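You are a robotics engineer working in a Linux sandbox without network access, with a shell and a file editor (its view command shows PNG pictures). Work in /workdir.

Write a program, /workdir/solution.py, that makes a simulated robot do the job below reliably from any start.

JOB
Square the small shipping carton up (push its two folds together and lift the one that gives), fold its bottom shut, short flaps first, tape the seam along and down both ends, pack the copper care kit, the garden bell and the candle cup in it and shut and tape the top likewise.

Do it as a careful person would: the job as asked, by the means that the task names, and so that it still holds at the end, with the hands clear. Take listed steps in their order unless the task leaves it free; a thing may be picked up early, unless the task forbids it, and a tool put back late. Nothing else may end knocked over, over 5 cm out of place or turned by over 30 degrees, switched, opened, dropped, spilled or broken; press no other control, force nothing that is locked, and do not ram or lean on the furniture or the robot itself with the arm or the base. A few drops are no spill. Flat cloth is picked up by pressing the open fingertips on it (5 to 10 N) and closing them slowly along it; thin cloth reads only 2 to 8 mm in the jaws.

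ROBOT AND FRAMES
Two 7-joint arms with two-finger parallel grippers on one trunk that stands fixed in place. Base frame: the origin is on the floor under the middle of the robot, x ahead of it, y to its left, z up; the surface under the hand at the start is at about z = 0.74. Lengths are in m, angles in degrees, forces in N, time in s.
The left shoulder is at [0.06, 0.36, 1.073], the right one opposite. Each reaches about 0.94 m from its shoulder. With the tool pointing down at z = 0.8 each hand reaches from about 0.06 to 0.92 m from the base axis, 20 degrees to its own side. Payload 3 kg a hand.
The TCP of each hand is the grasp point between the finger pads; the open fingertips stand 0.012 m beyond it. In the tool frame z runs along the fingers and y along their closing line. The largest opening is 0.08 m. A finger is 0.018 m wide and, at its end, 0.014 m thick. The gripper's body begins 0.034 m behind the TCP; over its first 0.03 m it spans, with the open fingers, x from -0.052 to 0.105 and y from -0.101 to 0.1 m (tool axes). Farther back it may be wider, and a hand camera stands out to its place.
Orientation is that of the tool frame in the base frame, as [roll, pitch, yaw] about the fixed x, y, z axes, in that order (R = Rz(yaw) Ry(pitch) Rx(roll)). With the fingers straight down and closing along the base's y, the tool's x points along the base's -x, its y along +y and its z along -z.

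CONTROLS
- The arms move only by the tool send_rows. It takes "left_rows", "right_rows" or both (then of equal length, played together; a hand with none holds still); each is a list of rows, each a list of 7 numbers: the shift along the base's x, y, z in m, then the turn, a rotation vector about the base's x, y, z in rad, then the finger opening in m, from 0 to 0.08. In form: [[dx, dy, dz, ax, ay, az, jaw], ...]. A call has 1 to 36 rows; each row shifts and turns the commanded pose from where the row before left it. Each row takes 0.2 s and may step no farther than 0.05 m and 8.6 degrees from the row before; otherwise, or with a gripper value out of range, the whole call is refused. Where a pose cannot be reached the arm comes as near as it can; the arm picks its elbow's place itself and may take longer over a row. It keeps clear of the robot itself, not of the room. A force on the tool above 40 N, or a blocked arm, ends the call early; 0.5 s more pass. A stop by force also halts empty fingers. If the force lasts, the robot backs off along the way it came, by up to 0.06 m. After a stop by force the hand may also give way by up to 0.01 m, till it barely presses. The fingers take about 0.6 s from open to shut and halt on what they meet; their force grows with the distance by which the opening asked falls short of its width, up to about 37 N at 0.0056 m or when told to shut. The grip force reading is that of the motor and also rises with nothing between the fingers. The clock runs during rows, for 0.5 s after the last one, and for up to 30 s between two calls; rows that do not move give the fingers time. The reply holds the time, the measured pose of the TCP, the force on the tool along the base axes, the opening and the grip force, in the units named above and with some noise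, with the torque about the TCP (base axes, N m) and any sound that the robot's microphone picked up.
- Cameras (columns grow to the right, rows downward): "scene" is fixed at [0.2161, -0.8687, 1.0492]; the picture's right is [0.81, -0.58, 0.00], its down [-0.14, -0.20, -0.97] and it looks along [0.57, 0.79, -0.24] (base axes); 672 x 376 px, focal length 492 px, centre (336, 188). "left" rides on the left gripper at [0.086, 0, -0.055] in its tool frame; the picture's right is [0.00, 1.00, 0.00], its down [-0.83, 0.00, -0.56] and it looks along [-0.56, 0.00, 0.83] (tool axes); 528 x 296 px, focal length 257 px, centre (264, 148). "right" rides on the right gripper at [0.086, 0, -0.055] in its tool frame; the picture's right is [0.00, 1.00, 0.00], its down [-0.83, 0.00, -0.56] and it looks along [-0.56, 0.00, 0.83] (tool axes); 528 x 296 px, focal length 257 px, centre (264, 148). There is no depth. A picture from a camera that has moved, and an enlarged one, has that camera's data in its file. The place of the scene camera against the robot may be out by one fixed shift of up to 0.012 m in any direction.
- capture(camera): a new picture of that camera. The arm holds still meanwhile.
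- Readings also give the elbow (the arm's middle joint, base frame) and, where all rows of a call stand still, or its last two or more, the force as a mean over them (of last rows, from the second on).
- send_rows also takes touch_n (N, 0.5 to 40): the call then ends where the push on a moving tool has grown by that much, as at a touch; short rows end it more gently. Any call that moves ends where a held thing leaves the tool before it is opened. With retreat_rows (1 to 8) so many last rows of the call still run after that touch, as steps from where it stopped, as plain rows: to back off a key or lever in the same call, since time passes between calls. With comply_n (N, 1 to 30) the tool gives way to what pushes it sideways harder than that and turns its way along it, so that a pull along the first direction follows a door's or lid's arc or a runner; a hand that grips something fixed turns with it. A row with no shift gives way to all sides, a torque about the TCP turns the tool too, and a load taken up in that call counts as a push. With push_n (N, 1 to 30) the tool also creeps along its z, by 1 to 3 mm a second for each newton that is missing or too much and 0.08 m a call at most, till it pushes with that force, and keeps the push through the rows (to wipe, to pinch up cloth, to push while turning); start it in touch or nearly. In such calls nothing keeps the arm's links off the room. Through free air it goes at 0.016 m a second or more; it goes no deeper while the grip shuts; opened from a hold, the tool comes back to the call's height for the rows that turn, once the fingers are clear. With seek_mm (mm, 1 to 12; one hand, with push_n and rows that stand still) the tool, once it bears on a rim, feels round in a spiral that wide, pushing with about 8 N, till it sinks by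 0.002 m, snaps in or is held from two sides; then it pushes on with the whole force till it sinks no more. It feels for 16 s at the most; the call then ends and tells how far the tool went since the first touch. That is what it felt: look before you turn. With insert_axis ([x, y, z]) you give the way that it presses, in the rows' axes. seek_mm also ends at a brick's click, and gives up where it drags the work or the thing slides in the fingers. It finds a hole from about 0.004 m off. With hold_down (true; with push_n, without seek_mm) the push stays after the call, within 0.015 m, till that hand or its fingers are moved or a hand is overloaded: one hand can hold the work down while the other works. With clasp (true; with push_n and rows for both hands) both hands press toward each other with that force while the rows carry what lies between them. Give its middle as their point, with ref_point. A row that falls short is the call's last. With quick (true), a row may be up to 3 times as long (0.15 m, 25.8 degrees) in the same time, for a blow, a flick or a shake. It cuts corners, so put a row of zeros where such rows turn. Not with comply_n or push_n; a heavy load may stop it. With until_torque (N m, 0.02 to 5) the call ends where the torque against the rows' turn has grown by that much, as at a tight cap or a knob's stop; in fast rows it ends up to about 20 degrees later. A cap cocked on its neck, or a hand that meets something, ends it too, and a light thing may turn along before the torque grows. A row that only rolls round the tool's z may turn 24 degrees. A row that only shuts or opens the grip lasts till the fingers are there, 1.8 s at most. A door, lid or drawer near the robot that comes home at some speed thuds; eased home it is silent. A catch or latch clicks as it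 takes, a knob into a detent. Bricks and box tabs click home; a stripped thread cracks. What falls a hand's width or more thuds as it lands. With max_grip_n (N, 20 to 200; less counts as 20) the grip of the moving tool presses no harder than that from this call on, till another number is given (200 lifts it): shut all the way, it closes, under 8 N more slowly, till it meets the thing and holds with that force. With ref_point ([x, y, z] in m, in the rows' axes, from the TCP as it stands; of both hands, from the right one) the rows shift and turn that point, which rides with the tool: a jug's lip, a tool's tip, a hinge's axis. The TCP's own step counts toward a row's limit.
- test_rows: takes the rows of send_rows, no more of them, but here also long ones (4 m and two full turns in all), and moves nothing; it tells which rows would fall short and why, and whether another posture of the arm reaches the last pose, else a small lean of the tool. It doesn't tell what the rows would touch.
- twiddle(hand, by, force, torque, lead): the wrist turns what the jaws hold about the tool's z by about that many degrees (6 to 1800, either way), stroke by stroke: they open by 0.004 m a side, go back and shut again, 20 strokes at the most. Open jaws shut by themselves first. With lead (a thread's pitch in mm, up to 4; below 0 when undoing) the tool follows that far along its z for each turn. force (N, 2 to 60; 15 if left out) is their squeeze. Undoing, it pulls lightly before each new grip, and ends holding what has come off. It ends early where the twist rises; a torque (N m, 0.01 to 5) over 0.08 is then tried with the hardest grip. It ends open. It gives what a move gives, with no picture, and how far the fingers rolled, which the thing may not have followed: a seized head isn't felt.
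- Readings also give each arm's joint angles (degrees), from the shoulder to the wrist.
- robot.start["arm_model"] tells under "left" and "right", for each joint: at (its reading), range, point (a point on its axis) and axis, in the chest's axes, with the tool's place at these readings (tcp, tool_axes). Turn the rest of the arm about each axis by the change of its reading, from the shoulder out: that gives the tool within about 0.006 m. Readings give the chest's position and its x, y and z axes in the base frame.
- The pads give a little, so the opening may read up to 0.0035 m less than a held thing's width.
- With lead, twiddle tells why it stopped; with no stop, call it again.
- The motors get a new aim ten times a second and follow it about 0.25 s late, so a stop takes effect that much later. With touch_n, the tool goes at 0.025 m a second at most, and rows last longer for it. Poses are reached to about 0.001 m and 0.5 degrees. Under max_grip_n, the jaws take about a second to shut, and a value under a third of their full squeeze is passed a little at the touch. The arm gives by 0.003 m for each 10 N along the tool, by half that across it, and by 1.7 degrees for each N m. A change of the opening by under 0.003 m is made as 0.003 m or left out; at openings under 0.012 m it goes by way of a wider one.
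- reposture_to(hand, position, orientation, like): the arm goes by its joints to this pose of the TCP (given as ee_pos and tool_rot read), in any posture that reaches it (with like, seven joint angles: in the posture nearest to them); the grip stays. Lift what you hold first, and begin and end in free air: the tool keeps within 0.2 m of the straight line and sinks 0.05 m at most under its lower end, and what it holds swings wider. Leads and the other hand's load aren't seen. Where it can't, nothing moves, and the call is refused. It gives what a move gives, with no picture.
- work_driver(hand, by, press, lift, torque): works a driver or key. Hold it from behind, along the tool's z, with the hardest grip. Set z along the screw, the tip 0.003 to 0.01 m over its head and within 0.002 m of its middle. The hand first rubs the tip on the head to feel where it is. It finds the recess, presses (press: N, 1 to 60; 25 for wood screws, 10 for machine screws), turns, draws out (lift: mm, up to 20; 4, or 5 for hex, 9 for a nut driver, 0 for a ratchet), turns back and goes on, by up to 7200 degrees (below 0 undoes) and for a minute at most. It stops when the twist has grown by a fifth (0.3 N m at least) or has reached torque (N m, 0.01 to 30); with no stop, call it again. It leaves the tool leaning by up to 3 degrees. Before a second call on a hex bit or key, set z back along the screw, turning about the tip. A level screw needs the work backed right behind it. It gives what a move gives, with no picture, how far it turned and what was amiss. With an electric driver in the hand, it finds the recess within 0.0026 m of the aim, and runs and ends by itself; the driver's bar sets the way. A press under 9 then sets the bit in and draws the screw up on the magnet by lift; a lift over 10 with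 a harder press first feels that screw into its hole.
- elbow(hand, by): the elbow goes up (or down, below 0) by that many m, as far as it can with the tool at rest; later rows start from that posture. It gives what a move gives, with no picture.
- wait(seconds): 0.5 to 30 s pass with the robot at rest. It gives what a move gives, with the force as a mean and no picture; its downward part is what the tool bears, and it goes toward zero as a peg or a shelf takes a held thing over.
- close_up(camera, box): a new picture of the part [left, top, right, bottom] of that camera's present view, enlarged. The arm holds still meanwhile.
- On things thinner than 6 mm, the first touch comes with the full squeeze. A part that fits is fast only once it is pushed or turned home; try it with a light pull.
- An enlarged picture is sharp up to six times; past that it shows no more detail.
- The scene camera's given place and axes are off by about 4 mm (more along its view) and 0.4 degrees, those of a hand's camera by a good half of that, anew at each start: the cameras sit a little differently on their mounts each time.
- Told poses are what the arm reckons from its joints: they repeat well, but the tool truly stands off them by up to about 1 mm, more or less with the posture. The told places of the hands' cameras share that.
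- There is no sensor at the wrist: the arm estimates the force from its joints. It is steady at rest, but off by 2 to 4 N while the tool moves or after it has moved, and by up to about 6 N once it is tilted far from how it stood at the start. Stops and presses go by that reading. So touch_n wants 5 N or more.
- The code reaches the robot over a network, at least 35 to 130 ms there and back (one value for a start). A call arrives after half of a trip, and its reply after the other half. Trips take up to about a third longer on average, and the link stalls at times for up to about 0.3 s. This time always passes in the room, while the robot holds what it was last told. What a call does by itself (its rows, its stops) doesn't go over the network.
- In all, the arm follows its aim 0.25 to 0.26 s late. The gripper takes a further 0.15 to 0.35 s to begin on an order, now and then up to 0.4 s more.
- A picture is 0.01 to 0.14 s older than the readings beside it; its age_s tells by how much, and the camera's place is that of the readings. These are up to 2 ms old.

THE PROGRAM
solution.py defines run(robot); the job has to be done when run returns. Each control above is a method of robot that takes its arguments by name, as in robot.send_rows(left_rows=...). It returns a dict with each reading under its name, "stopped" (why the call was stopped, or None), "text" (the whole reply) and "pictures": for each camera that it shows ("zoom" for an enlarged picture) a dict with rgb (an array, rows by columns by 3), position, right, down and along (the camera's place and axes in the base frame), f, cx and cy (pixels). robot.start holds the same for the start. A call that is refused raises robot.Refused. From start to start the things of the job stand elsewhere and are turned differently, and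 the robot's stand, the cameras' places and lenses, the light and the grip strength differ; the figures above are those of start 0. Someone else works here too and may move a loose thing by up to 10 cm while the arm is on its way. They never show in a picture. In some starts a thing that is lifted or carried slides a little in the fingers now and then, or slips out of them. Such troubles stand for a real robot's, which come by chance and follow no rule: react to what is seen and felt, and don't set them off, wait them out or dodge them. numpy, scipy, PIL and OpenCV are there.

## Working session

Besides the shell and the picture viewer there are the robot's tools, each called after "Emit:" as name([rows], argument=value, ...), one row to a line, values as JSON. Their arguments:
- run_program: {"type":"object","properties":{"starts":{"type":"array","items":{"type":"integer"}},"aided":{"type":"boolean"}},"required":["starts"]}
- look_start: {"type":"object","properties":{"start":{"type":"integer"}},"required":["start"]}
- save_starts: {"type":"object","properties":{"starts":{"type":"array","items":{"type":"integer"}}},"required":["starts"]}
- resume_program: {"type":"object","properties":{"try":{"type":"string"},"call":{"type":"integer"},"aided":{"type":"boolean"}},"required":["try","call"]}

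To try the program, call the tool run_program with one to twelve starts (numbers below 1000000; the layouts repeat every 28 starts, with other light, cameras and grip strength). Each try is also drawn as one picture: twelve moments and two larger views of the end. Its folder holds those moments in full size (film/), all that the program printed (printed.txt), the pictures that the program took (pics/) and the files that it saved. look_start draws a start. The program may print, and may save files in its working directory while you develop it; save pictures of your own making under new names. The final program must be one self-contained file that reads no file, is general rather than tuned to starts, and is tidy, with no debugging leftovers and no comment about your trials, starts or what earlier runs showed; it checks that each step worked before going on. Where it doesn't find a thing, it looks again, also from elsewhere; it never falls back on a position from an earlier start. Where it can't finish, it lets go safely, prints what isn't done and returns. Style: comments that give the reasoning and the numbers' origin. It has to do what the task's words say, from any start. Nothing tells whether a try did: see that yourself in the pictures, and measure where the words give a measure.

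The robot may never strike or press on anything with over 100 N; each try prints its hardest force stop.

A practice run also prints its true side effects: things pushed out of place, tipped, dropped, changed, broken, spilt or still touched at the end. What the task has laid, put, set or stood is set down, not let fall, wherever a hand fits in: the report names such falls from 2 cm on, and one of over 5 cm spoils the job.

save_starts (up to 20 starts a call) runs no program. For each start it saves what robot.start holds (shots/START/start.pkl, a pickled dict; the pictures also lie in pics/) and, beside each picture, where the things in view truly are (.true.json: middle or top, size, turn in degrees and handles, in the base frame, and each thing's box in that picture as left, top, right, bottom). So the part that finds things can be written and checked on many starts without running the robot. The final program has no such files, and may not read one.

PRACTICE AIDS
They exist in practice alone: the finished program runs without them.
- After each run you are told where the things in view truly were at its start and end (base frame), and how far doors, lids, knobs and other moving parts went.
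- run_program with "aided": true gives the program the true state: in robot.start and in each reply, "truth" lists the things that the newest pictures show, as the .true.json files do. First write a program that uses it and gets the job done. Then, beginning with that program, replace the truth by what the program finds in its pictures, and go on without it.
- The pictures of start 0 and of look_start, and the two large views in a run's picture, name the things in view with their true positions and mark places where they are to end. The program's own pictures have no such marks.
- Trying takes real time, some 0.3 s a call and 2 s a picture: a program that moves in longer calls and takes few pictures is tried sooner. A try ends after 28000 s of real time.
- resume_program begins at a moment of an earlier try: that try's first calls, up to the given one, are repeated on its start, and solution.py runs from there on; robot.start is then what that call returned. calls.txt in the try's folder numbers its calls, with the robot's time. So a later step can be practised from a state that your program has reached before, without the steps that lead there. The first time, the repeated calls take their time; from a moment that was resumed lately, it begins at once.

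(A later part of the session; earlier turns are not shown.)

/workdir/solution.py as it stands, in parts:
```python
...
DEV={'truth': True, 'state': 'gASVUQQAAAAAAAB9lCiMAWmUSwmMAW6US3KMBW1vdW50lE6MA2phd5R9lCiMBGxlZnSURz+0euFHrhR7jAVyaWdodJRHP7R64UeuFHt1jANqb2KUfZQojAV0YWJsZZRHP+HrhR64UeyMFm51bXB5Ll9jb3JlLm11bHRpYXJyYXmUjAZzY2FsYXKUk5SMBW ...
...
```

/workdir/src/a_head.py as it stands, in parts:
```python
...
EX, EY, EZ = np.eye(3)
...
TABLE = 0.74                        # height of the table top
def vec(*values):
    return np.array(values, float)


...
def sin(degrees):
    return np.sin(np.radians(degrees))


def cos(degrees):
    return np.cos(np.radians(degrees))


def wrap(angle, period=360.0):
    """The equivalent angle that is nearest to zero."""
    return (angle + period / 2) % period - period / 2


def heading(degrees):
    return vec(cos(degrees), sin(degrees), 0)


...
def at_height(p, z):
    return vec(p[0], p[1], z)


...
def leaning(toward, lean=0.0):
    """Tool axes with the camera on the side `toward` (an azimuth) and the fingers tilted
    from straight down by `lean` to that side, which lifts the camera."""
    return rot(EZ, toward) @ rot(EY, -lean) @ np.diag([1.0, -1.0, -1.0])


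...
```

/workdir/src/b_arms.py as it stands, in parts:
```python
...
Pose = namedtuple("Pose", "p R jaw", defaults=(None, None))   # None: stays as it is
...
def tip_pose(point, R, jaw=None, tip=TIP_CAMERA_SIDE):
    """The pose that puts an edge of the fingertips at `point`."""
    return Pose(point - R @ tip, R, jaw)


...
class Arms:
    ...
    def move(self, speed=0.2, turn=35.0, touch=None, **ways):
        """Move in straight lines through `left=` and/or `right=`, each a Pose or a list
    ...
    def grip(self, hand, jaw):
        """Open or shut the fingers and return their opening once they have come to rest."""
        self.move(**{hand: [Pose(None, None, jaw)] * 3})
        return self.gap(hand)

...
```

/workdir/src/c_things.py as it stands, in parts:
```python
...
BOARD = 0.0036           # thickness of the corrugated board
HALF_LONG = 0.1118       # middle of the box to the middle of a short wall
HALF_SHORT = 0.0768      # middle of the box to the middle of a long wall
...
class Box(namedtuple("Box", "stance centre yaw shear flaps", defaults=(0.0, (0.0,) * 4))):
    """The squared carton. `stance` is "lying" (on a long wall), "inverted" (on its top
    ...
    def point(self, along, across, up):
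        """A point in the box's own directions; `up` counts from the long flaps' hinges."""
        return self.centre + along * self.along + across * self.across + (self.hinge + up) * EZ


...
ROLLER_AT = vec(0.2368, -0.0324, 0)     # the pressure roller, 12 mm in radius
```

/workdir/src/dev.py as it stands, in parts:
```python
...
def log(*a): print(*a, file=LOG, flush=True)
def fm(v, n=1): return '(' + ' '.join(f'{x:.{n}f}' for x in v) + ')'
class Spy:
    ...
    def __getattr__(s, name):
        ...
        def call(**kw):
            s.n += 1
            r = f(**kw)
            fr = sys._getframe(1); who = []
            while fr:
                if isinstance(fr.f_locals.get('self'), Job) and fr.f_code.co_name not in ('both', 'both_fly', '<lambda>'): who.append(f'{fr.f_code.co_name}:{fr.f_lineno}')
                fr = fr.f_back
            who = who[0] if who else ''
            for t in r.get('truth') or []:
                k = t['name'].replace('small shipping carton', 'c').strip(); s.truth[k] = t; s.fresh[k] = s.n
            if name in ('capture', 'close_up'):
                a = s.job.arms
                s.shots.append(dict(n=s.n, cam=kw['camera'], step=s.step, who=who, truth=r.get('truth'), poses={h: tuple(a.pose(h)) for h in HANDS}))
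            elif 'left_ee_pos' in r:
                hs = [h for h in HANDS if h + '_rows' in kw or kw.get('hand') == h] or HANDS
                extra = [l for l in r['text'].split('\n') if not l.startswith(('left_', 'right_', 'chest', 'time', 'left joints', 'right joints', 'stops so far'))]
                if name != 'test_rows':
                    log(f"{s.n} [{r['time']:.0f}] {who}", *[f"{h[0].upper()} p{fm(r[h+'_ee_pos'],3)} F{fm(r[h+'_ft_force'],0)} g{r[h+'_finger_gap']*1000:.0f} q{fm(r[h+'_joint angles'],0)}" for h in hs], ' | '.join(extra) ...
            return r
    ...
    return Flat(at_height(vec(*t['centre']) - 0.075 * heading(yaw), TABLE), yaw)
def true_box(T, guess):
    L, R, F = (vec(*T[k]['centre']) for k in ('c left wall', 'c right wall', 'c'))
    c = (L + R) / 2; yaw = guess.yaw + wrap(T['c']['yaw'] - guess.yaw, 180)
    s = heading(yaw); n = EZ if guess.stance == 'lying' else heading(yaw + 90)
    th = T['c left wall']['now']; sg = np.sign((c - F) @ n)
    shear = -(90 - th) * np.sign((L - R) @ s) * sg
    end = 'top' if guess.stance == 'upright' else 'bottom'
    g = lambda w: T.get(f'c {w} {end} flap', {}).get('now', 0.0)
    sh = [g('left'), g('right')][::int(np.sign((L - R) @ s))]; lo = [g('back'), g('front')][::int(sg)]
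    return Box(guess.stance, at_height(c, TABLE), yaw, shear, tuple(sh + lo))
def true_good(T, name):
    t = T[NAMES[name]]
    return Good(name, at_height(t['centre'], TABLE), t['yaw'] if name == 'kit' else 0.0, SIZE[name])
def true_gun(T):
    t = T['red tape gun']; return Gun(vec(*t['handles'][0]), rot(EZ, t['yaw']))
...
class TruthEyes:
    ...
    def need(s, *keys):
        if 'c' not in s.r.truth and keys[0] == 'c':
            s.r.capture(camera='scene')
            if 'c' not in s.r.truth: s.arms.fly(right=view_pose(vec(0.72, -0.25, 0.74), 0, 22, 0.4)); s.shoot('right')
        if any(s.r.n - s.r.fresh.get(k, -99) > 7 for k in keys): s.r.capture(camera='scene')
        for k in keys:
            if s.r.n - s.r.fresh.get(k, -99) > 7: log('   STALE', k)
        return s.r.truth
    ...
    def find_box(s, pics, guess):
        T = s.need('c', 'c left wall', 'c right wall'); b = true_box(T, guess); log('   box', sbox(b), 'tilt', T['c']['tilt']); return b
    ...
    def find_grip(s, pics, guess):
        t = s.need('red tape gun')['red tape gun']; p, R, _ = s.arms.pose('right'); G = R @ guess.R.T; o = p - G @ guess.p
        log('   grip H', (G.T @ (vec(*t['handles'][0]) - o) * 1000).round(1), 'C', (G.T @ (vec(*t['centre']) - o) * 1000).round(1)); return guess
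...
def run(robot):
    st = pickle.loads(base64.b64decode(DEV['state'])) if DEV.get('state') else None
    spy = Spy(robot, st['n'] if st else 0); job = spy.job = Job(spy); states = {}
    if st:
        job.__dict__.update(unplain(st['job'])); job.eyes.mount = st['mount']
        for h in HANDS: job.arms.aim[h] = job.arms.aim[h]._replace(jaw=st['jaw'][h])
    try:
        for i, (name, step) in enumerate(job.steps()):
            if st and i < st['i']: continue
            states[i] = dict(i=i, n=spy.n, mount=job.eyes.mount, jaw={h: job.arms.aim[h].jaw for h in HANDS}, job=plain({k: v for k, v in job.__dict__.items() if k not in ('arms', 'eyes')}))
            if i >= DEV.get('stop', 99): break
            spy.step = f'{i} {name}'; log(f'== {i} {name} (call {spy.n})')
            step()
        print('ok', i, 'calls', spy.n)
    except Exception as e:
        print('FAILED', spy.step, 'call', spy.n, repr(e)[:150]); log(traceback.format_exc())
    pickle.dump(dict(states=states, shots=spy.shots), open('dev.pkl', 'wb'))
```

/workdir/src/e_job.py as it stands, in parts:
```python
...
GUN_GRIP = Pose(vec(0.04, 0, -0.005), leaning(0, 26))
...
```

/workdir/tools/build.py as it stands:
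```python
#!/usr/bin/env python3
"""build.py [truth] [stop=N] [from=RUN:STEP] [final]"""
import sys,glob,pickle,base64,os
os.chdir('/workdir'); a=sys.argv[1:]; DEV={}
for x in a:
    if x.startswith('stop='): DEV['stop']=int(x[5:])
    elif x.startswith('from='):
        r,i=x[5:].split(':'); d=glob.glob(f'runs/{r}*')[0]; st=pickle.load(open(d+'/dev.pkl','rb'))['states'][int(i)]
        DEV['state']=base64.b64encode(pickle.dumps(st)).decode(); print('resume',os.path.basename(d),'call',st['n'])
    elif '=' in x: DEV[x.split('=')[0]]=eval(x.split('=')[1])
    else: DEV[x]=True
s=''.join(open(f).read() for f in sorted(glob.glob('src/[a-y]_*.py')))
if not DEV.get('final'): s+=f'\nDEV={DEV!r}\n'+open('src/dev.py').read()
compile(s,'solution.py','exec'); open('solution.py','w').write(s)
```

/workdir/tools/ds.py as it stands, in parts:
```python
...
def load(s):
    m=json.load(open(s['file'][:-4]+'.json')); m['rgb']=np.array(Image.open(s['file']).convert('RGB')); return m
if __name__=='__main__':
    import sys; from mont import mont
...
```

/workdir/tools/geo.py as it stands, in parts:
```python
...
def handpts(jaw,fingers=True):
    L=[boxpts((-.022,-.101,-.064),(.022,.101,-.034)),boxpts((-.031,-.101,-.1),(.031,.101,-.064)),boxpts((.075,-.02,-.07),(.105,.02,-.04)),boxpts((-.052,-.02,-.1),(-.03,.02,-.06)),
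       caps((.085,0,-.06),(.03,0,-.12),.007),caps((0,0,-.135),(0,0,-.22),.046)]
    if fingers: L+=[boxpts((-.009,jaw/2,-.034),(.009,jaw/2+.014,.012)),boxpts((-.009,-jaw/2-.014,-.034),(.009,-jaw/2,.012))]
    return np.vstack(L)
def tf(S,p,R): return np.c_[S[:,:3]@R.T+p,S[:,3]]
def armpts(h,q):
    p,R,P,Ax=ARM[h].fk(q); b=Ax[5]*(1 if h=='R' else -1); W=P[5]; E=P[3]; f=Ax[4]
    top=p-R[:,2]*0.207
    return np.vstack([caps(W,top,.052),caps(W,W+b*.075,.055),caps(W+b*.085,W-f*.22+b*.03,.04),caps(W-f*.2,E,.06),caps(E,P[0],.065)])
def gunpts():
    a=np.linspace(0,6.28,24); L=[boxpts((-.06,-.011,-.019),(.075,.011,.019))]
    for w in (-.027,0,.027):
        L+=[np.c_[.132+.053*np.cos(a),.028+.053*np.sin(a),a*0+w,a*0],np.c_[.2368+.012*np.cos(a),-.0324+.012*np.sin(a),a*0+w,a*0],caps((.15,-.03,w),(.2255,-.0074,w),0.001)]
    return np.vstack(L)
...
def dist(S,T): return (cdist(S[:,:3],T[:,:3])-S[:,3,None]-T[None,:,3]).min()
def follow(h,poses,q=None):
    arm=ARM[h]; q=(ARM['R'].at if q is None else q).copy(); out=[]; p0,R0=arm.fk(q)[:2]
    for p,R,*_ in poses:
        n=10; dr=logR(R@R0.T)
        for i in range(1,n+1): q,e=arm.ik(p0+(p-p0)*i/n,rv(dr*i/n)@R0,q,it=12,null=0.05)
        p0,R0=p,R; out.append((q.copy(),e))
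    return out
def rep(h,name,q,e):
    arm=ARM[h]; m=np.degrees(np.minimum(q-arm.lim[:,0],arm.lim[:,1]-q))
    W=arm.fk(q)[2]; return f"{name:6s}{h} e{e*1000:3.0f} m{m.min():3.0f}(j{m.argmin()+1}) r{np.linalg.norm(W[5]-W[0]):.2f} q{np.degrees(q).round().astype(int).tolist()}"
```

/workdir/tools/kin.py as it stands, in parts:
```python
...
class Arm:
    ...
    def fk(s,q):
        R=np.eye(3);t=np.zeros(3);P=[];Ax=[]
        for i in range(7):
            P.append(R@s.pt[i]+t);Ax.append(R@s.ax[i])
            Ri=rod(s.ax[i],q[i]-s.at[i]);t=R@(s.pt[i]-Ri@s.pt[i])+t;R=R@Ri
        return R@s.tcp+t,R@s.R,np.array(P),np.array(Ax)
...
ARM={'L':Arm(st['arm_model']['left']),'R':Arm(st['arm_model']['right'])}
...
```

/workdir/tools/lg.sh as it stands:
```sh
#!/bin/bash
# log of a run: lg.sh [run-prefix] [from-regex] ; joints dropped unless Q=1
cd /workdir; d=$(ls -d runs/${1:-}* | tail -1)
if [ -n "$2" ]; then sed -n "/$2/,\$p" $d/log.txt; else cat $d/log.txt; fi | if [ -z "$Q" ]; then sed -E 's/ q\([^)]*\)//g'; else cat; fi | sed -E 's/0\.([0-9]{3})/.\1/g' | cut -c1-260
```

View /workdir/v/a.png

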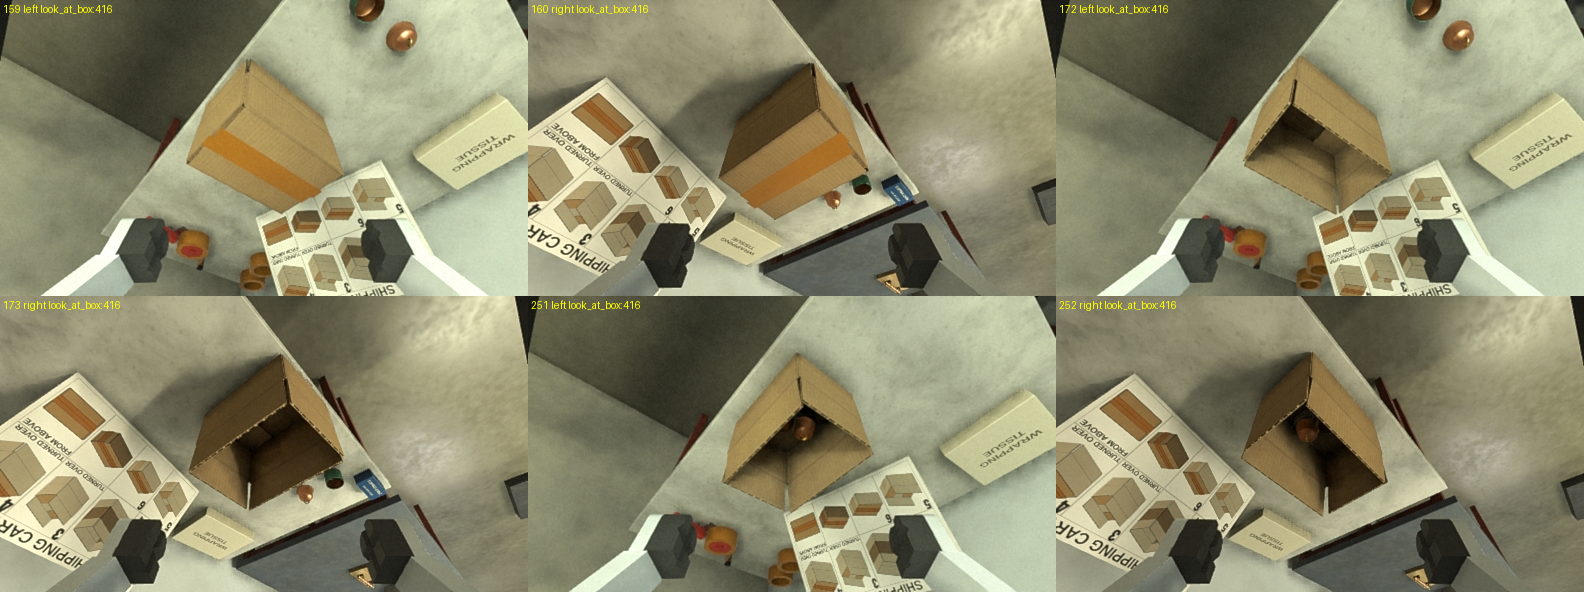

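```bash
cd /workdir && sed -n '113,118p;133,136p' runs/055*/calls.txt; python3 - <<'E'
s=open('tools/build.py').read()
s=s.replace("""    elif '=' in x:""","""    elif x.startswith('exp='): EXP=open(x[4:]).read(); DEV['exp']=True
    elif '=' in x:""").replace("compile(s,","if DEV.get('exp'): s+=EXP\ncompile(s,")
open('tools/build.py','w').write(s)
s=open('src/dev.py').read()
s=s.replace("""    try:
        for i, (name""","""    try:
        if DEV.get('exp'):
            spy.n = DEV.get('n', spy.n); i = -1; experiment(job, spy)
        for i, (name""").replace("            if st and i < st['i']: continue","            if DEV.get('exp') or st and i < st['i']: continue")
s=s.replace(""" g{r[h+'_finger_gap']*1000:.0f} q""",""" {'T'+fm(r[h+'_torque'],2)+' ' if DEV.get('T') else ''}g{r[h+'_finger_gap']*1000:.1f}{'/%.0f' % r[h+'_grip_force'] if DEV.get('T') else ''} q""")
open('src/dev.py','w').write(s)
E
cat > ex/t1.py <<'E'
def mkroller(box,grip=GUN_GRIP):
    def roller(along, up, nose=0.0):
        forward = sin(nose) * box.along - cos(nose) * EZ
        R = np.column_stack([forward, np.cross(-box.across, forward), -box.across])
        return Pose(box.point(along, 0, BOARD + up) + R @ (grip.p - ROLLER_AT), R @ grip.R)
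    return roller
def experiment(job,spy):
    a=job.arms; a.aim['right']=a.aim['right']._replace(jaw=0.0)
    box=job.eyes.find_box(None,job.box); roller=mkroller(box)
    for x in (0.13,0.124,0.120,0.116,0.112,0.108,0.104,0.10,0.095,0.09):
        a.move(right=roller(x,-0.055),speed=0.02); log('  x',x)
    job.eyes.find_box(None,job.box); job.eyes.find_grip(None,GUN_GRIP)
    spy.capture(camera='scene')
    for z in (-0.04,-0.025,-0.01):
        a.move(right=roller(0.10,z),speed=0.02); log('  z',z)
    job.eyes.find_box(None,job.box)
E
tools/build.py truth from=055:9 exp=ex/t1.py n=134 T
```

```text
113 214.0 s capture
114 214.0 s capture
115 216.6 s send_rows
116 216.7 s capture
117 216.7 s capture
118 219.1 s send_rows
133 241.9 s capture
134 244.1 s send_rows
135 245.8 s send_rows
136 249.2 s send_rows
resume 055_start13 call 114
```

Emit:
resume_program(try="055_start13", call=134, aided=true)

```text
start 13: the program ran to its end; ended at 244 s after 2 calls; force stops 0; side effects: ship carton back bottom is still touched; ship carton front bottom is still touched; ship gun is still touched; picture: runs/056_start13/film.png
truly, at the start (base frame, m): small shipping carton middle [0.686, -0.186, 0.742], turned -65.0 degrees; copper care kit middle [0.888, 0.166, 0.756], turned 173.0 degrees; small shipping carton inside top [0.64, -0.206, 0.818], turned -65.0 degrees; garden bell middle [0.72, 0.054, 0.765], turned 139.0 degrees; candle cup middle [0.665, 0.185, 0.759], turned -45.0 degrees; small shipping carton back bottom flap middle [0.663, -0.361, 0.751], turned to 0.0 degrees (shut 90.0, open 0.0); small shipping carton front bottom flap middle [0.6, -0.225, 0.742], turned to 0.0 degrees (shut 90.0, open 0.0); small shipping carton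 left bottom flap middle [0.589, -0.191, 0.748], turned to 0.0 degrees (shut 90.0, open 0.0); small shipping carton right bottom flap middle [0.681, -0.391, 0.744], turned to -0.0 degrees (shut 90.0, open 0.0); small shipping carton back wall middle [0.748, -0.322, 0.751], turned to 178.0 degrees (shut 90.0, open 0.0); small shipping carton left wall middle [0.671, -0.154, 0.748], turned to 2.0 degrees (shut 90.0, open 0.0); small shipping carton right wall middle [0.763, -0.354, 0.744], turned to 2.0 degrees (shut 90.0, open 0.0); small shipping carton back top flap middle [0.833, -0.283, 0.751], turned to 0.0 degrees (shut 90.0, open 0.0); small shipping carton front top flap middle [0.771, -0.146, 0.742], turned to 0.0 degrees (shut 90.0, open 0.0); small shipping carton left top flap middle [0.753, -0.116, 0.748], turned to 0.0 degrees (shut 90.0, open 0.0)
truly, at the end (base frame, m): small shipping carton middle [0.685, -0.023, 0.871], turned -180.0 degrees; copper care kit middle [0.6, 0.277, 0.756], turned 90.0 degrees; small shipping carton inside top [0.685, -0.1, 0.921], turned -180.0 degrees; garden bell middle [0.766, 0.197, 0.765], turned 139.0 degrees; candle cup middle [0.665, 0.185, 0.759], turned -45.0 degrees; small shipping carton right bottom flap middle [0.608, -0.102, 0.919], turned to 95.8 degrees (shut 90.0, open 0.0); small shipping carton right wall middle [0.57, -0.101, 0.871], turned to 87.4 degrees (shut 90.0, open 0.0); red tape gun middle [0.867, -0.1, 1.017], turned -98.0 degrees; small shipping carton back bottom flap middle [0.679, -0.139, 0.927], turned to 90.4 degrees (shut 90.0, open 0.0); small shipping carton front bottom flap middle [0.685, -0.061, 0.927], turned to 90.4 degrees (shut 90.0, open 0.0); small shipping carton back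 wall middle [0.679, -0.177, 0.871], turned to 92.6 degrees (shut 90.0, open 0.0); small shipping carton left bottom flap middle [0.756, -0.098, 0.921], turned to 93.5 degrees (shut 90.0, open 0.0); small shipping carton right top flap middle [0.57, -0.1, 0.781], turned to -0.0 degrees (shut 90.0, open 0.0); small shipping carton back top flap middle [0.679, -0.176, 0.778], turned to 1.1 degrees (shut 90.0, open 0.0); small shipping carton front top flap middle [0.685, -0.023, 0.778], turned to 0.2 degrees (shut 90.0, open 0.0); small shipping carton left top flap middle [0.794, -0.099, 0.782], turned to -0.0 degrees (shut 90.0, open 0.0)
truly, parts that move: small shipping carton back bottom flap turns from 90 (shut) to 0 (open) degrees: 0 at the start, 0 to 90.4 on the way, 90.4 at the end; small shipping carton front bottom flap turns from 90 (shut) to 0 (open) degrees: 0 at the start, 0 to 90.4 on the way, 90.4 at the end; small shipping carton left bottom flap turns from 90 (shut) to 0 (open) degrees: 0 at the start, 0 to 93.5 on the way, 93.5 at the end; small shipping carton right bottom flap turns from 90 (shut) to 0 (open) degrees: -0 at the start, -0 to 95.8 on the way, 95.8 at the end; small shipping carton back wall turns from 90 (shut) to 0 (open) degrees: 178 at the start, 92.6 to 178 on the way, 92.6 at the end; small shipping carton left wall turns from 90 (shut) to 0 (open) degrees: 2 at the start, 2 to 2 on the way, 2 at the end; small shipping carton right wall turns from 90 (shut) to 0 (open) degrees: 2 at the start, 2 to 87.4 on the way, 87.4 at the end; small shipping carton back top flap turns from 90 (shut) to 0 (open) degrees: 0 at the start, 0 to 1.1 on the way, 1.1 at the end
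FAILED  call 136 KeyError('c left wall')
```

```bash
cd /workdir; tools/lg.sh | paste -s -d' ' | sed -E 's/ ([0-9]+ \[)/\n\1/g; s/experiment:[0-9]+//g'
```

```text
   STALE c left wall Traceback (most recent call last):   File "solution.py", line 993, in run     spy.n = DEV.get('n', spy.n); i = -1; experiment(job, spy)                                          ~~~~~~~~~~^^^^^^^^^^   File "solution.py", line 1012, in experiment     box=job.eyes.find_box(None,job.box); roller=mkroller(box)   File "solution.py", line 966, in find_box     T = s.need('c', 'c left wall', 'c right wall'); b = true_box(T, guess); log('   box', sbox(b), 'tilt', T['c']['tilt']); return b                                                         ~~~~~~~~^^^^^^^^^^   File "solution.py", line 933, in true_box     L, R, F = (vec(*T[k]['centre']) for k in ('c left wall', 'c right wall', 'c'))     ^^^^^^^   File "solution.py", line 933, in <genexpr>     L, R, F = (vec(*T[k]['centre']) for k in ('c left wall', 'c right wall', 'c'))                     ~^^^ KeyError: 'c left wall' 
```

```bash
cd /workdir && python3 - <<'E'
s=open('src/dev.py').read()
a=s.index("def true_box("); b=s.index("def true_good(")
s=s[:a]+'''def true_box(T, guess):
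    F = vec(*T['c']['centre']); yaw = guess.yaw + wrap(T['c']['yaw'] - guess.yaw, 180)
    s = heading(yaw); n = EZ if guess.stance == 'lying' else heading(yaw + 90)
    toleft = -heading(T['c']['yaw'])
    W = {k: vec(*T[f'c {k} wall']['centre']) for k in ('left', 'right', 'back') if f'c {k} wall' in T}
    th = next((T[f'c {k} wall']['now'] if k != 'back' else 180 - T[f'c {k} wall']['now'] for k in W), 90.0)
    sg = np.sign(((next(iter(W.values())) if W else guess.centre + 0.07 * EZ) - F) @ n)
    lp = sg * n * sin(th) - toleft * cos(th)
    cs = [F + HALF_SHORT * lp] + [w + {'left': -HALF_LONG * toleft, 'right': HALF_LONG * toleft, 'back': -HALF_SHORT * lp}[k] for k, w in W.items()]
    c = np.mean(cs, 0); shear = np.degrees(np.arcsin(sg * lp @ s))
    end = 'top' if guess.stance == 'upright' else 'bottom'
    names = ['left', 'right'][::int(np.sign(toleft @ s))] + ['back', 'front'][::int(sg)]
    return Box(guess.stance, at_height(c, TABLE), yaw, shear, tuple(T.get(f'c {w} {end} flap', {}).get('now', g) for w, g in zip(names, guess.flaps)))
'''+s[b:]
s=s.replace("""        T = s.need('c', 'c left wall', 'c right wall'); b""","""        s.need('c'); T = {k: t for k, t in s.r.truth.items() if s.r.n - s.r.fresh[k] < 4 or k == 'c'}; b""")
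s=s.replace("if any(s.r.n - s.r.fresh.get(k, -99) > 7 for k in keys)","if any(s.r.n - s.r.fresh.get(k, -99) > 1 for k in keys)")
open('src/dev.py','w').write(s)
E
tools/build.py truth from=055:9 exp=ex/t1.py n=134 T
cat > tools/lj.sh <<'E'
#!/bin/bash
/workdir/tools/lg.sh "$@" | paste -s -d' ' | sed -E 's/ ([0-9]+ \[)/\n\1/g; s/experiment:[0-9]+//g; s/  +/ /g'
E
chmod +x tools/lj.sh
```

```text
resume 055_start13 call 114
```

Emit:
resume_program(try="055_start13", call=134, aided=true)

```text
start 13: the program ran to its end; ended at 257 s after 15 calls; force stops 0; side effects: ship carton back bottom is still touched; ship carton front bottom is still touched; ship gun is still touched; picture: runs/057_start13/film.png
truly, at the start (base frame, m): small shipping carton middle [0.686, -0.186, 0.742], turned -65.0 degrees; copper care kit middle [0.888, 0.166, 0.756], turned 173.0 degrees; small shipping carton inside top [0.64, -0.206, 0.818], turned -65.0 degrees; garden bell middle [0.72, 0.054, 0.765], turned 139.0 degrees; candle cup middle [0.665, 0.185, 0.759], turned -45.0 degrees; small shipping carton back bottom flap middle [0.663, -0.361, 0.751], turned to 0.0 degrees (shut 90.0, open 0.0); small shipping carton front bottom flap middle [0.6, -0.225, 0.742], turned to 0.0 degrees (shut 90.0, open 0.0); small shipping carton left bottom flap middle [0.589, -0.191, 0.748], turned to 0.0 degrees (shut 90.0, open 0.0); small shipping carton right bottom flap middle [0.681, -0.391, 0.744], turned to -0.0 degrees (shut 90.0, open 0.0); small shipping carton back wall middle [0.748, -0.322, 0.751], turned to 178.0 degrees (shut 90.0, open 0.0); small shipping carton left wall middle [0.671, -0.154, 0.748], turned to 2.0 degrees (shut 90.0, open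 0.0); small shipping carton right wall middle [0.763, -0.354, 0.744], turned to 2.0 degrees (shut 90.0, open 0.0); small shipping carton back top flap middle [0.833, -0.283, 0.751], turned to 0.0 degrees (shut 90.0, open 0.0); small shipping carton front top flap middle [0.771, -0.146, 0.742], turned to 0.0 degrees (shut 90.0, open 0.0); small shipping carton left top flap middle [0.753, -0.116, 0.748], turned to 0.0 degrees (shut 90.0, open 0.0)
truly, at the end (base frame, m): small shipping carton middle [0.685, -0.023, 0.871], turned -180.0 degrees; copper care kit middle [0.6, 0.277, 0.756], turned 90.0 degrees; small shipping carton inside top [0.685, -0.1, 0.921], turned -180.0 degrees; garden bell middle [0.766, 0.197, 0.765], turned 139.0 degrees; candle cup middle [0.665, 0.185, 0.759], turned -45.0 degrees; small shipping carton right bottom flap middle [0.608, -0.102, 0.919], turned to 95.8 degrees (shut 90.0, open 0.0); small shipping carton right wall middle [0.57, -0.101, 0.871], turned to 87.4 degrees (shut 90.0, open 0.0); red tape gun middle [0.84, -0.1, 1.064], turned -25.0 degrees; small shipping carton back bottom flap middle [0.679, -0.139, 0.927], turned to 90.4 degrees (shut 90.0, open 0.0); small shipping carton front bottom flap middle [0.685, -0.061, 0.927], turned to 90.4 degrees (shut 90.0, open 0.0); small shipping carton back wall middle [0.679, -0.177, 0.871], turned to 92.6 degrees (shut 90.0, open 0.0); small shipping carton left bottom flap middle [0.756, -0.098, 0.921], turned to 93.5 degrees (shut 90.0, open 0.0); small shipping carton right top flap middle [0.57, -0.1, 0.781], turned to -0.0 degrees (shut 90.0, open 0.0); small shipping carton back top flap middle [0.679, -0.176, 0.778], turned to 1.1 degrees (shut 90.0, open 0.0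); small shipping carton left wall middle [0.794, -0.1, 0.871], turned to 87.4 degrees (shut 90.0, open 0.0); small shipping carton left top flap middle [0.794, -0.1, 0.782], turned to -0.0 degrees (shut 90.0, open 0.0)
truly, parts that move: small shipping carton back bottom flap turns from 90 (shut) to 0 (open) degrees: 0 at the start, 0 to 90.4 on the way, 90.4 at the end; small shipping carton front bottom flap turns from 90 (shut) to 0 (open) degrees: 0 at the start, 0 to 90.4 on the way, 90.4 at the end; small shipping carton left bottom flap turns from 90 (shut) to 0 (open) degrees: 0 at the start, 0 to 93.5 on the way, 93.5 at the end; small shipping carton right bottom flap turns from 90 (shut) to 0 (open) degrees: -0 at the start, -0 to 95.8 on the way, 95.8 at the end; small shipping carton back wall turns from 90 (shut) to 0 (open) degrees: 178 at the start, 92.6 to 178 on the way, 92.6 at the end; small shipping carton left wall turns from 90 (shut) to 0 (open) degrees: 2 at the start, 2 to 87.4 on the way, 87.4 at the end; small shipping carton right wall turns from 90 (shut) to 0 (open) degrees: 2 at the start, 2 to 87.4 on the way, 87.4 at the end; small shipping carton back top flap turns from 90 (shut) to 0 (open) degrees: 0 at the start, 0 to 1.1 on the way, 1.1 at the end
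ok 18 calls 149
```

```bash
cd /workdir; tools/lj.sh
```

```text
 box inverted (.6820 -.1000) yaw 0.0 shear 2.6 flaps (94 96 90 90) tilt 90
136 [245] R p(.845 -.095 1.072) F(3 1 -3) T(-0.44 0.27 0.31) g22.0/20 x 0.13
137 [246] R p(.839 -.095 1.073) F(6 0 -3) T(-0.27 -0.18 0.30) g22.0/20 x .124
138 [247] R p(.835 -.095 1.072) F(7 1 -4) T(-0.20 -0.21 0.24) g22.1/20 x 0.12
139 [248] R p(.832 -.095 1.072) F(7 1 -3) T(-0.11 -0.58 0.14) g22.4/20 x .116
140 [248] R p(.828 -.094 1.073) F(7 1 -2) T(-0.29 -0.25 0.28) g22.8/20 heard: rip x .112
141 [249] R p(.824 -.095 1.073) F(8 2 -3) T(-0.22 -0.25 0.20) g23.2/20 x .108
142 [250] R p(.820 -.095 1.072) F(8 2 -3) T(-0.23 -0.49 0.08) g23.6/20 x .104
143 [251] R p(.816 -.095 1.072) F(8 1 -3) T(-0.38 -0.47 0.26) g24.0/20 x 0.1
144 [252] R p(.812 -.095 1.072) F(9 1 -2) T(-0.37 -0.43 0.40) g24.5/20 x .095
145 [252] R p(.806 -.095 1.072) F(8 2 -4) T(0.00 -0.63 0.33) g25.1/20 x 0.09 box inverted (.6820 -.1002) yaw 0.0 shear 2.6 flaps (94 96 90 90) tilt 90 grip H [ 3. -6.3 -4.2] C [92.6 26. 0.7]
147 [254] R p(.815 -.094 1.086) F(4 0 -3) T(-0.37 0.15 0.22) g24.6/20 z -0.04
148 [255] R p(.815 -.095 1.103) F(4 1 -3) T(-0.49 0.01 0.14) g24.5/20 z -.025
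149 [257] R p(.815 -.095 1.117) F(4 1 -4) T(-0.18 0.08 0.18) g24.4/20 z -0.01 box inverted (.6820 -.1002) yaw 0.0 shear 2.6 flaps (94 96 90 90) tilt 90
```

```bash
cd /workdir && cat > tools/k10.py <<'E'
import sys; sys.path.insert(0,'/workdir/tools')
import geo; from geo import ARM,follow,rep,armpts,handpts,gunpts,tf,dist
for f in ('a_head','b_arms','c_things'): exec(open(f'/workdir/src/{f}.py').read())
GRIP=Pose(vec(0.04,0,-0.005),leaning(0,26))
def roller(box,along,up,nose,grip=GRIP):
    f=sin(nose)*box.along-cos(nose)*EZ; R=np.column_stack([f,np.cross(-box.across,f),-box.across])
    return Pose(box.point(along,0,BOARD+up)+R@(grip.p-ROLLER_AT),R@grip.R),R
def test(psi,c,stance,th0=45,verbose=False):
    box=Box(stance,vec(*c,TABLE),psi)
    path=[(0.136,-0.055,-th0),(0.118,-0.005,-th0),(0.10,0.008,-30),(0.02,0.008,-10),(-0.045,0.008,0),(-0.11,0.008,14),(-0.123,0,50),(-0.115,-0.046,64)]
    P=[roller(box,*p) for p in path]
    q0=np.radians([-10,45,10,70,20,70,-90])
    pre=Pose(vec(0.7,-0.4,1.08),P[0][0].R)
    Q=follow('R',[pre]+[p[0] for p in P],q0)[1:]
    strad=tip_pose(box.point(-0.08,0,0),leaning(psi+180,-30)); 
    out=[]
    qs,es=follow('L',[strad],np.radians([8,-5,22,106,3,74,-21]))[0]
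    side=tip_pose(box.point(0.02,0.06,0.0036),leaning(psi+90,-SL))
    qh,eh=follow('L',[side],qs)[0]
    def L(p,q): return np.vstack([tf(handpts(0.06),p.p,p.R),armpts('L',q)])
    ds=[]
    for k,((p,G),(q,e)) in enumerate(zip(P,Q)):
        Rr=np.vstack([tf(handpts(0.022),p.p,p.R),armpts('R',q),tf(gunpts(),p.p-G@GRIP.p,G)])
        d=[dist(Rr,L(strad,qs))] if k<=3 else []
        if k>=3: d.append(dist(Rr,L(side,qh)))
        ds.append(min(d))
        if verbose: print(rep('R',str(k),q,e),np.round(d,3))
    m=[np.degrees(np.minimum(q-ARM['R'].lim[:,0],ARM['R'].lim[:,1]-q)) for q,e in Q]
    r=[np.linalg.norm(ARM['R'].fk(q)[2][5]-ARM['R'].fk(q)[2][0]) for q,e in Q]
    print(f"psi{psi} c{c} {stance[:3]} R: e{max(e for q,e in Q)*1000:.0f} m{np.min(m):.0f}(j{np.argmin(m)%7+1}@{np.argmin(m)//7}) r{max(r):.2f} d{np.round(np.array(ds)*1000).astype(int)} |",rep('L','st',qs,es)[7:28],'|',rep('L','sd',qh,eh)[7:28])
SL=40
if __name__=='__main__':
  test(0,(0.68,-0.1),'inverted',0); test(0,(0.68,-0.1),'upright',0)
  for psi in (-30,-40,-50):
    for c in ((0.66,-0.1),(0.66,-0.04),(0.64,-0.07)):
        for st in ('inverted','upright'): test(psi,c,st)
E
python3 tools/k10.py; python3 -c "
import pickle; s=pickle.load(open('shots/3/start.pkl','rb')); print(s.keys())"
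```

```text
psi0 c(0.68, -0.1) inv R: e1203 m1(j7@3) r0.72 d[125 140 117 -25 -21  22  58  63] |  e  0 m 40(j7) r0.57  |  e  0 m 31(j2) r0.61 
psi0 c(0.68, -0.1) upr R: e989 m1(j6@3) r0.72 d[131 143 121 -26 -63 -47 -80 -90] |  e  0 m 34(j7) r0.57  |  e  0 m 22(j2) r0.62 
psi-30 c(0.66, -0.1) inv R: e280 m1(j6@6) r0.72 d[189 165 147  19  20  42  58  63] |  e  0 m 44(j6) r0.51  |  e  0 m 27(j2) r0.69 
psi-30 c(0.66, -0.1) upr R: e1151 m1(j1@3) r0.72 d[197 171 152  19  20  42  43  43] |  e  0 m 36(j6) r0.52  |  e  0 m 18(j2) r0.69 
psi-30 c(0.66, -0.04) inv R: e151 m1(j6@6) r0.72 d[197 171 152  19  20  42  58  63] |  e  0 m 39(j6) r0.47  |  e  0 m 30(j2) r0.67 
psi-30 c(0.66, -0.04) upr R: e194 m1(j6@6) r0.72 d[197 171 152  19  20  42  58  63] |  e  0 m 30(j6) r0.48  |  e  0 m 20(j2) r0.67 
psi-30 c(0.64, -0.07) inv R: e13 m1(j5@7) r0.72 d[194 171 152  19  20  42  58  63] |  e  0 m 41(j6) r0.48  |  e  0 m 29(j2) r0.66 
psi-30 c(0.64, -0.07) upr R: e58 m1(j5@6) r0.72 d[197 171 152  19  20  42  58  63] |  e  0 m 32(j6) r0.48  |  e  0 m 20(j2) r0.66 
psi-40 c(0.66, -0.1) inv R: e0 m3(j5@7) r0.69 d[197 171 152  19  20  42  28  25] |  e  0 m 41(j6) r0.50  |  e  3 m 22(j2) r0.72 
psi-40 c(0.66, -0.1) upr R: e25 m1(j5@6) r0.70 d[197 171 152  19  20  42  15  42] |  e  0 m 33(j6) r0.51  |  e  2 m 16(j2) r0.72 
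psi-40 c(0.66, -0.04) inv R: e0 m6(j2@7) r0.69 d[197 171 152  19  20  42  34  59] |  e  0 m 38(j6) r0.46  |  e  0 m 30(j2) r0.70 
psi-40 c(0.66, -0.04) upr R: e17 m1(j5@7) r0.69 d[197 171 152  19  20  42  41  63] |  e  0 m 29(j6) r0.47  |  e  0 m 21(j2) r0.70 
psi-40 c(0.64, -0.07) inv R: e0 m5(j2@7) r0.67 d[197 171 152  19  20  42  58  63] |  e  0 m 38(j6) r0.47  |  e  0 m 30(j2) r0.69 
psi-40 c(0.64, -0.07) upr R: e18 m1(j5@7) r0.68 d[197 171 152  19  20  42  58  63] |  e  0 m 29(j6) r0.47  |  e  0 m 20(j2) r0.69 
psi-50 c(0.66, -0.1) inv R: e39 m1(j5@5) r0.64 d[196 171 152  19  20  32 -24  -9] |  e  0 m 42(j6) r0.50  |  e 38 m 25(j2) r0.72 
psi-50 c(0.66, -0.1) upr R: e28 m1(j5@5) r0.65 d[197 171 152  19  20  33 -27  17] |  e  0 m 35(j6) r0.51  |  e 36 m 19(j2) r0.72 
psi-50 c(0.66, -0.04) inv R: e0 m3(j5@5) r0.64 d[189 168 151  19  20  18 -45 -46] |  e  0 m 41(j6) r0.47  |  e 16 m 12(j4) r0.72 
psi-50 c(0.66, -0.04) upr R: e0 m1(j5@5) r0.64 d[197 171 152  19  20   1 -48 -13] |  e  0 m 32(j6) r0.48  |  e 14 m 13(j4) r0.72 
psi-50 c(0.64, -0.07) inv R: e0 m3(j5@5) r0.62 d[197 171 152  19  20  32 -30   0] |  e  0 m 40(j6) r0.47  |  e  7 m 27(j2) r0.72 
psi-50 c(0.64, -0.07) upr R: e0 m1(j5@5) r0.63 d[197 171 152  19  20  25 -48  21] |  e  0 m 31(j6) r0.47  |  e  5 m 19(j2) r0.72 
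dict_keys(['stopped', 'text', 'time', 'left_ee_pos', 'left_tool_rot', 'left_ft_force', 'left_torque', 'left_finger_gap', 'left_grip_force', 'left_joint angles', 'left_elbow', 'right_ee_pos', 'right_tool_rot', 'right_ft_force', 'right_torque', 'right_finger_gap', 'right_grip_force', 'right_joint angles', 'right_elbow', 'chest position', 'chest axes', 'pictures', 'arm_model'])
```

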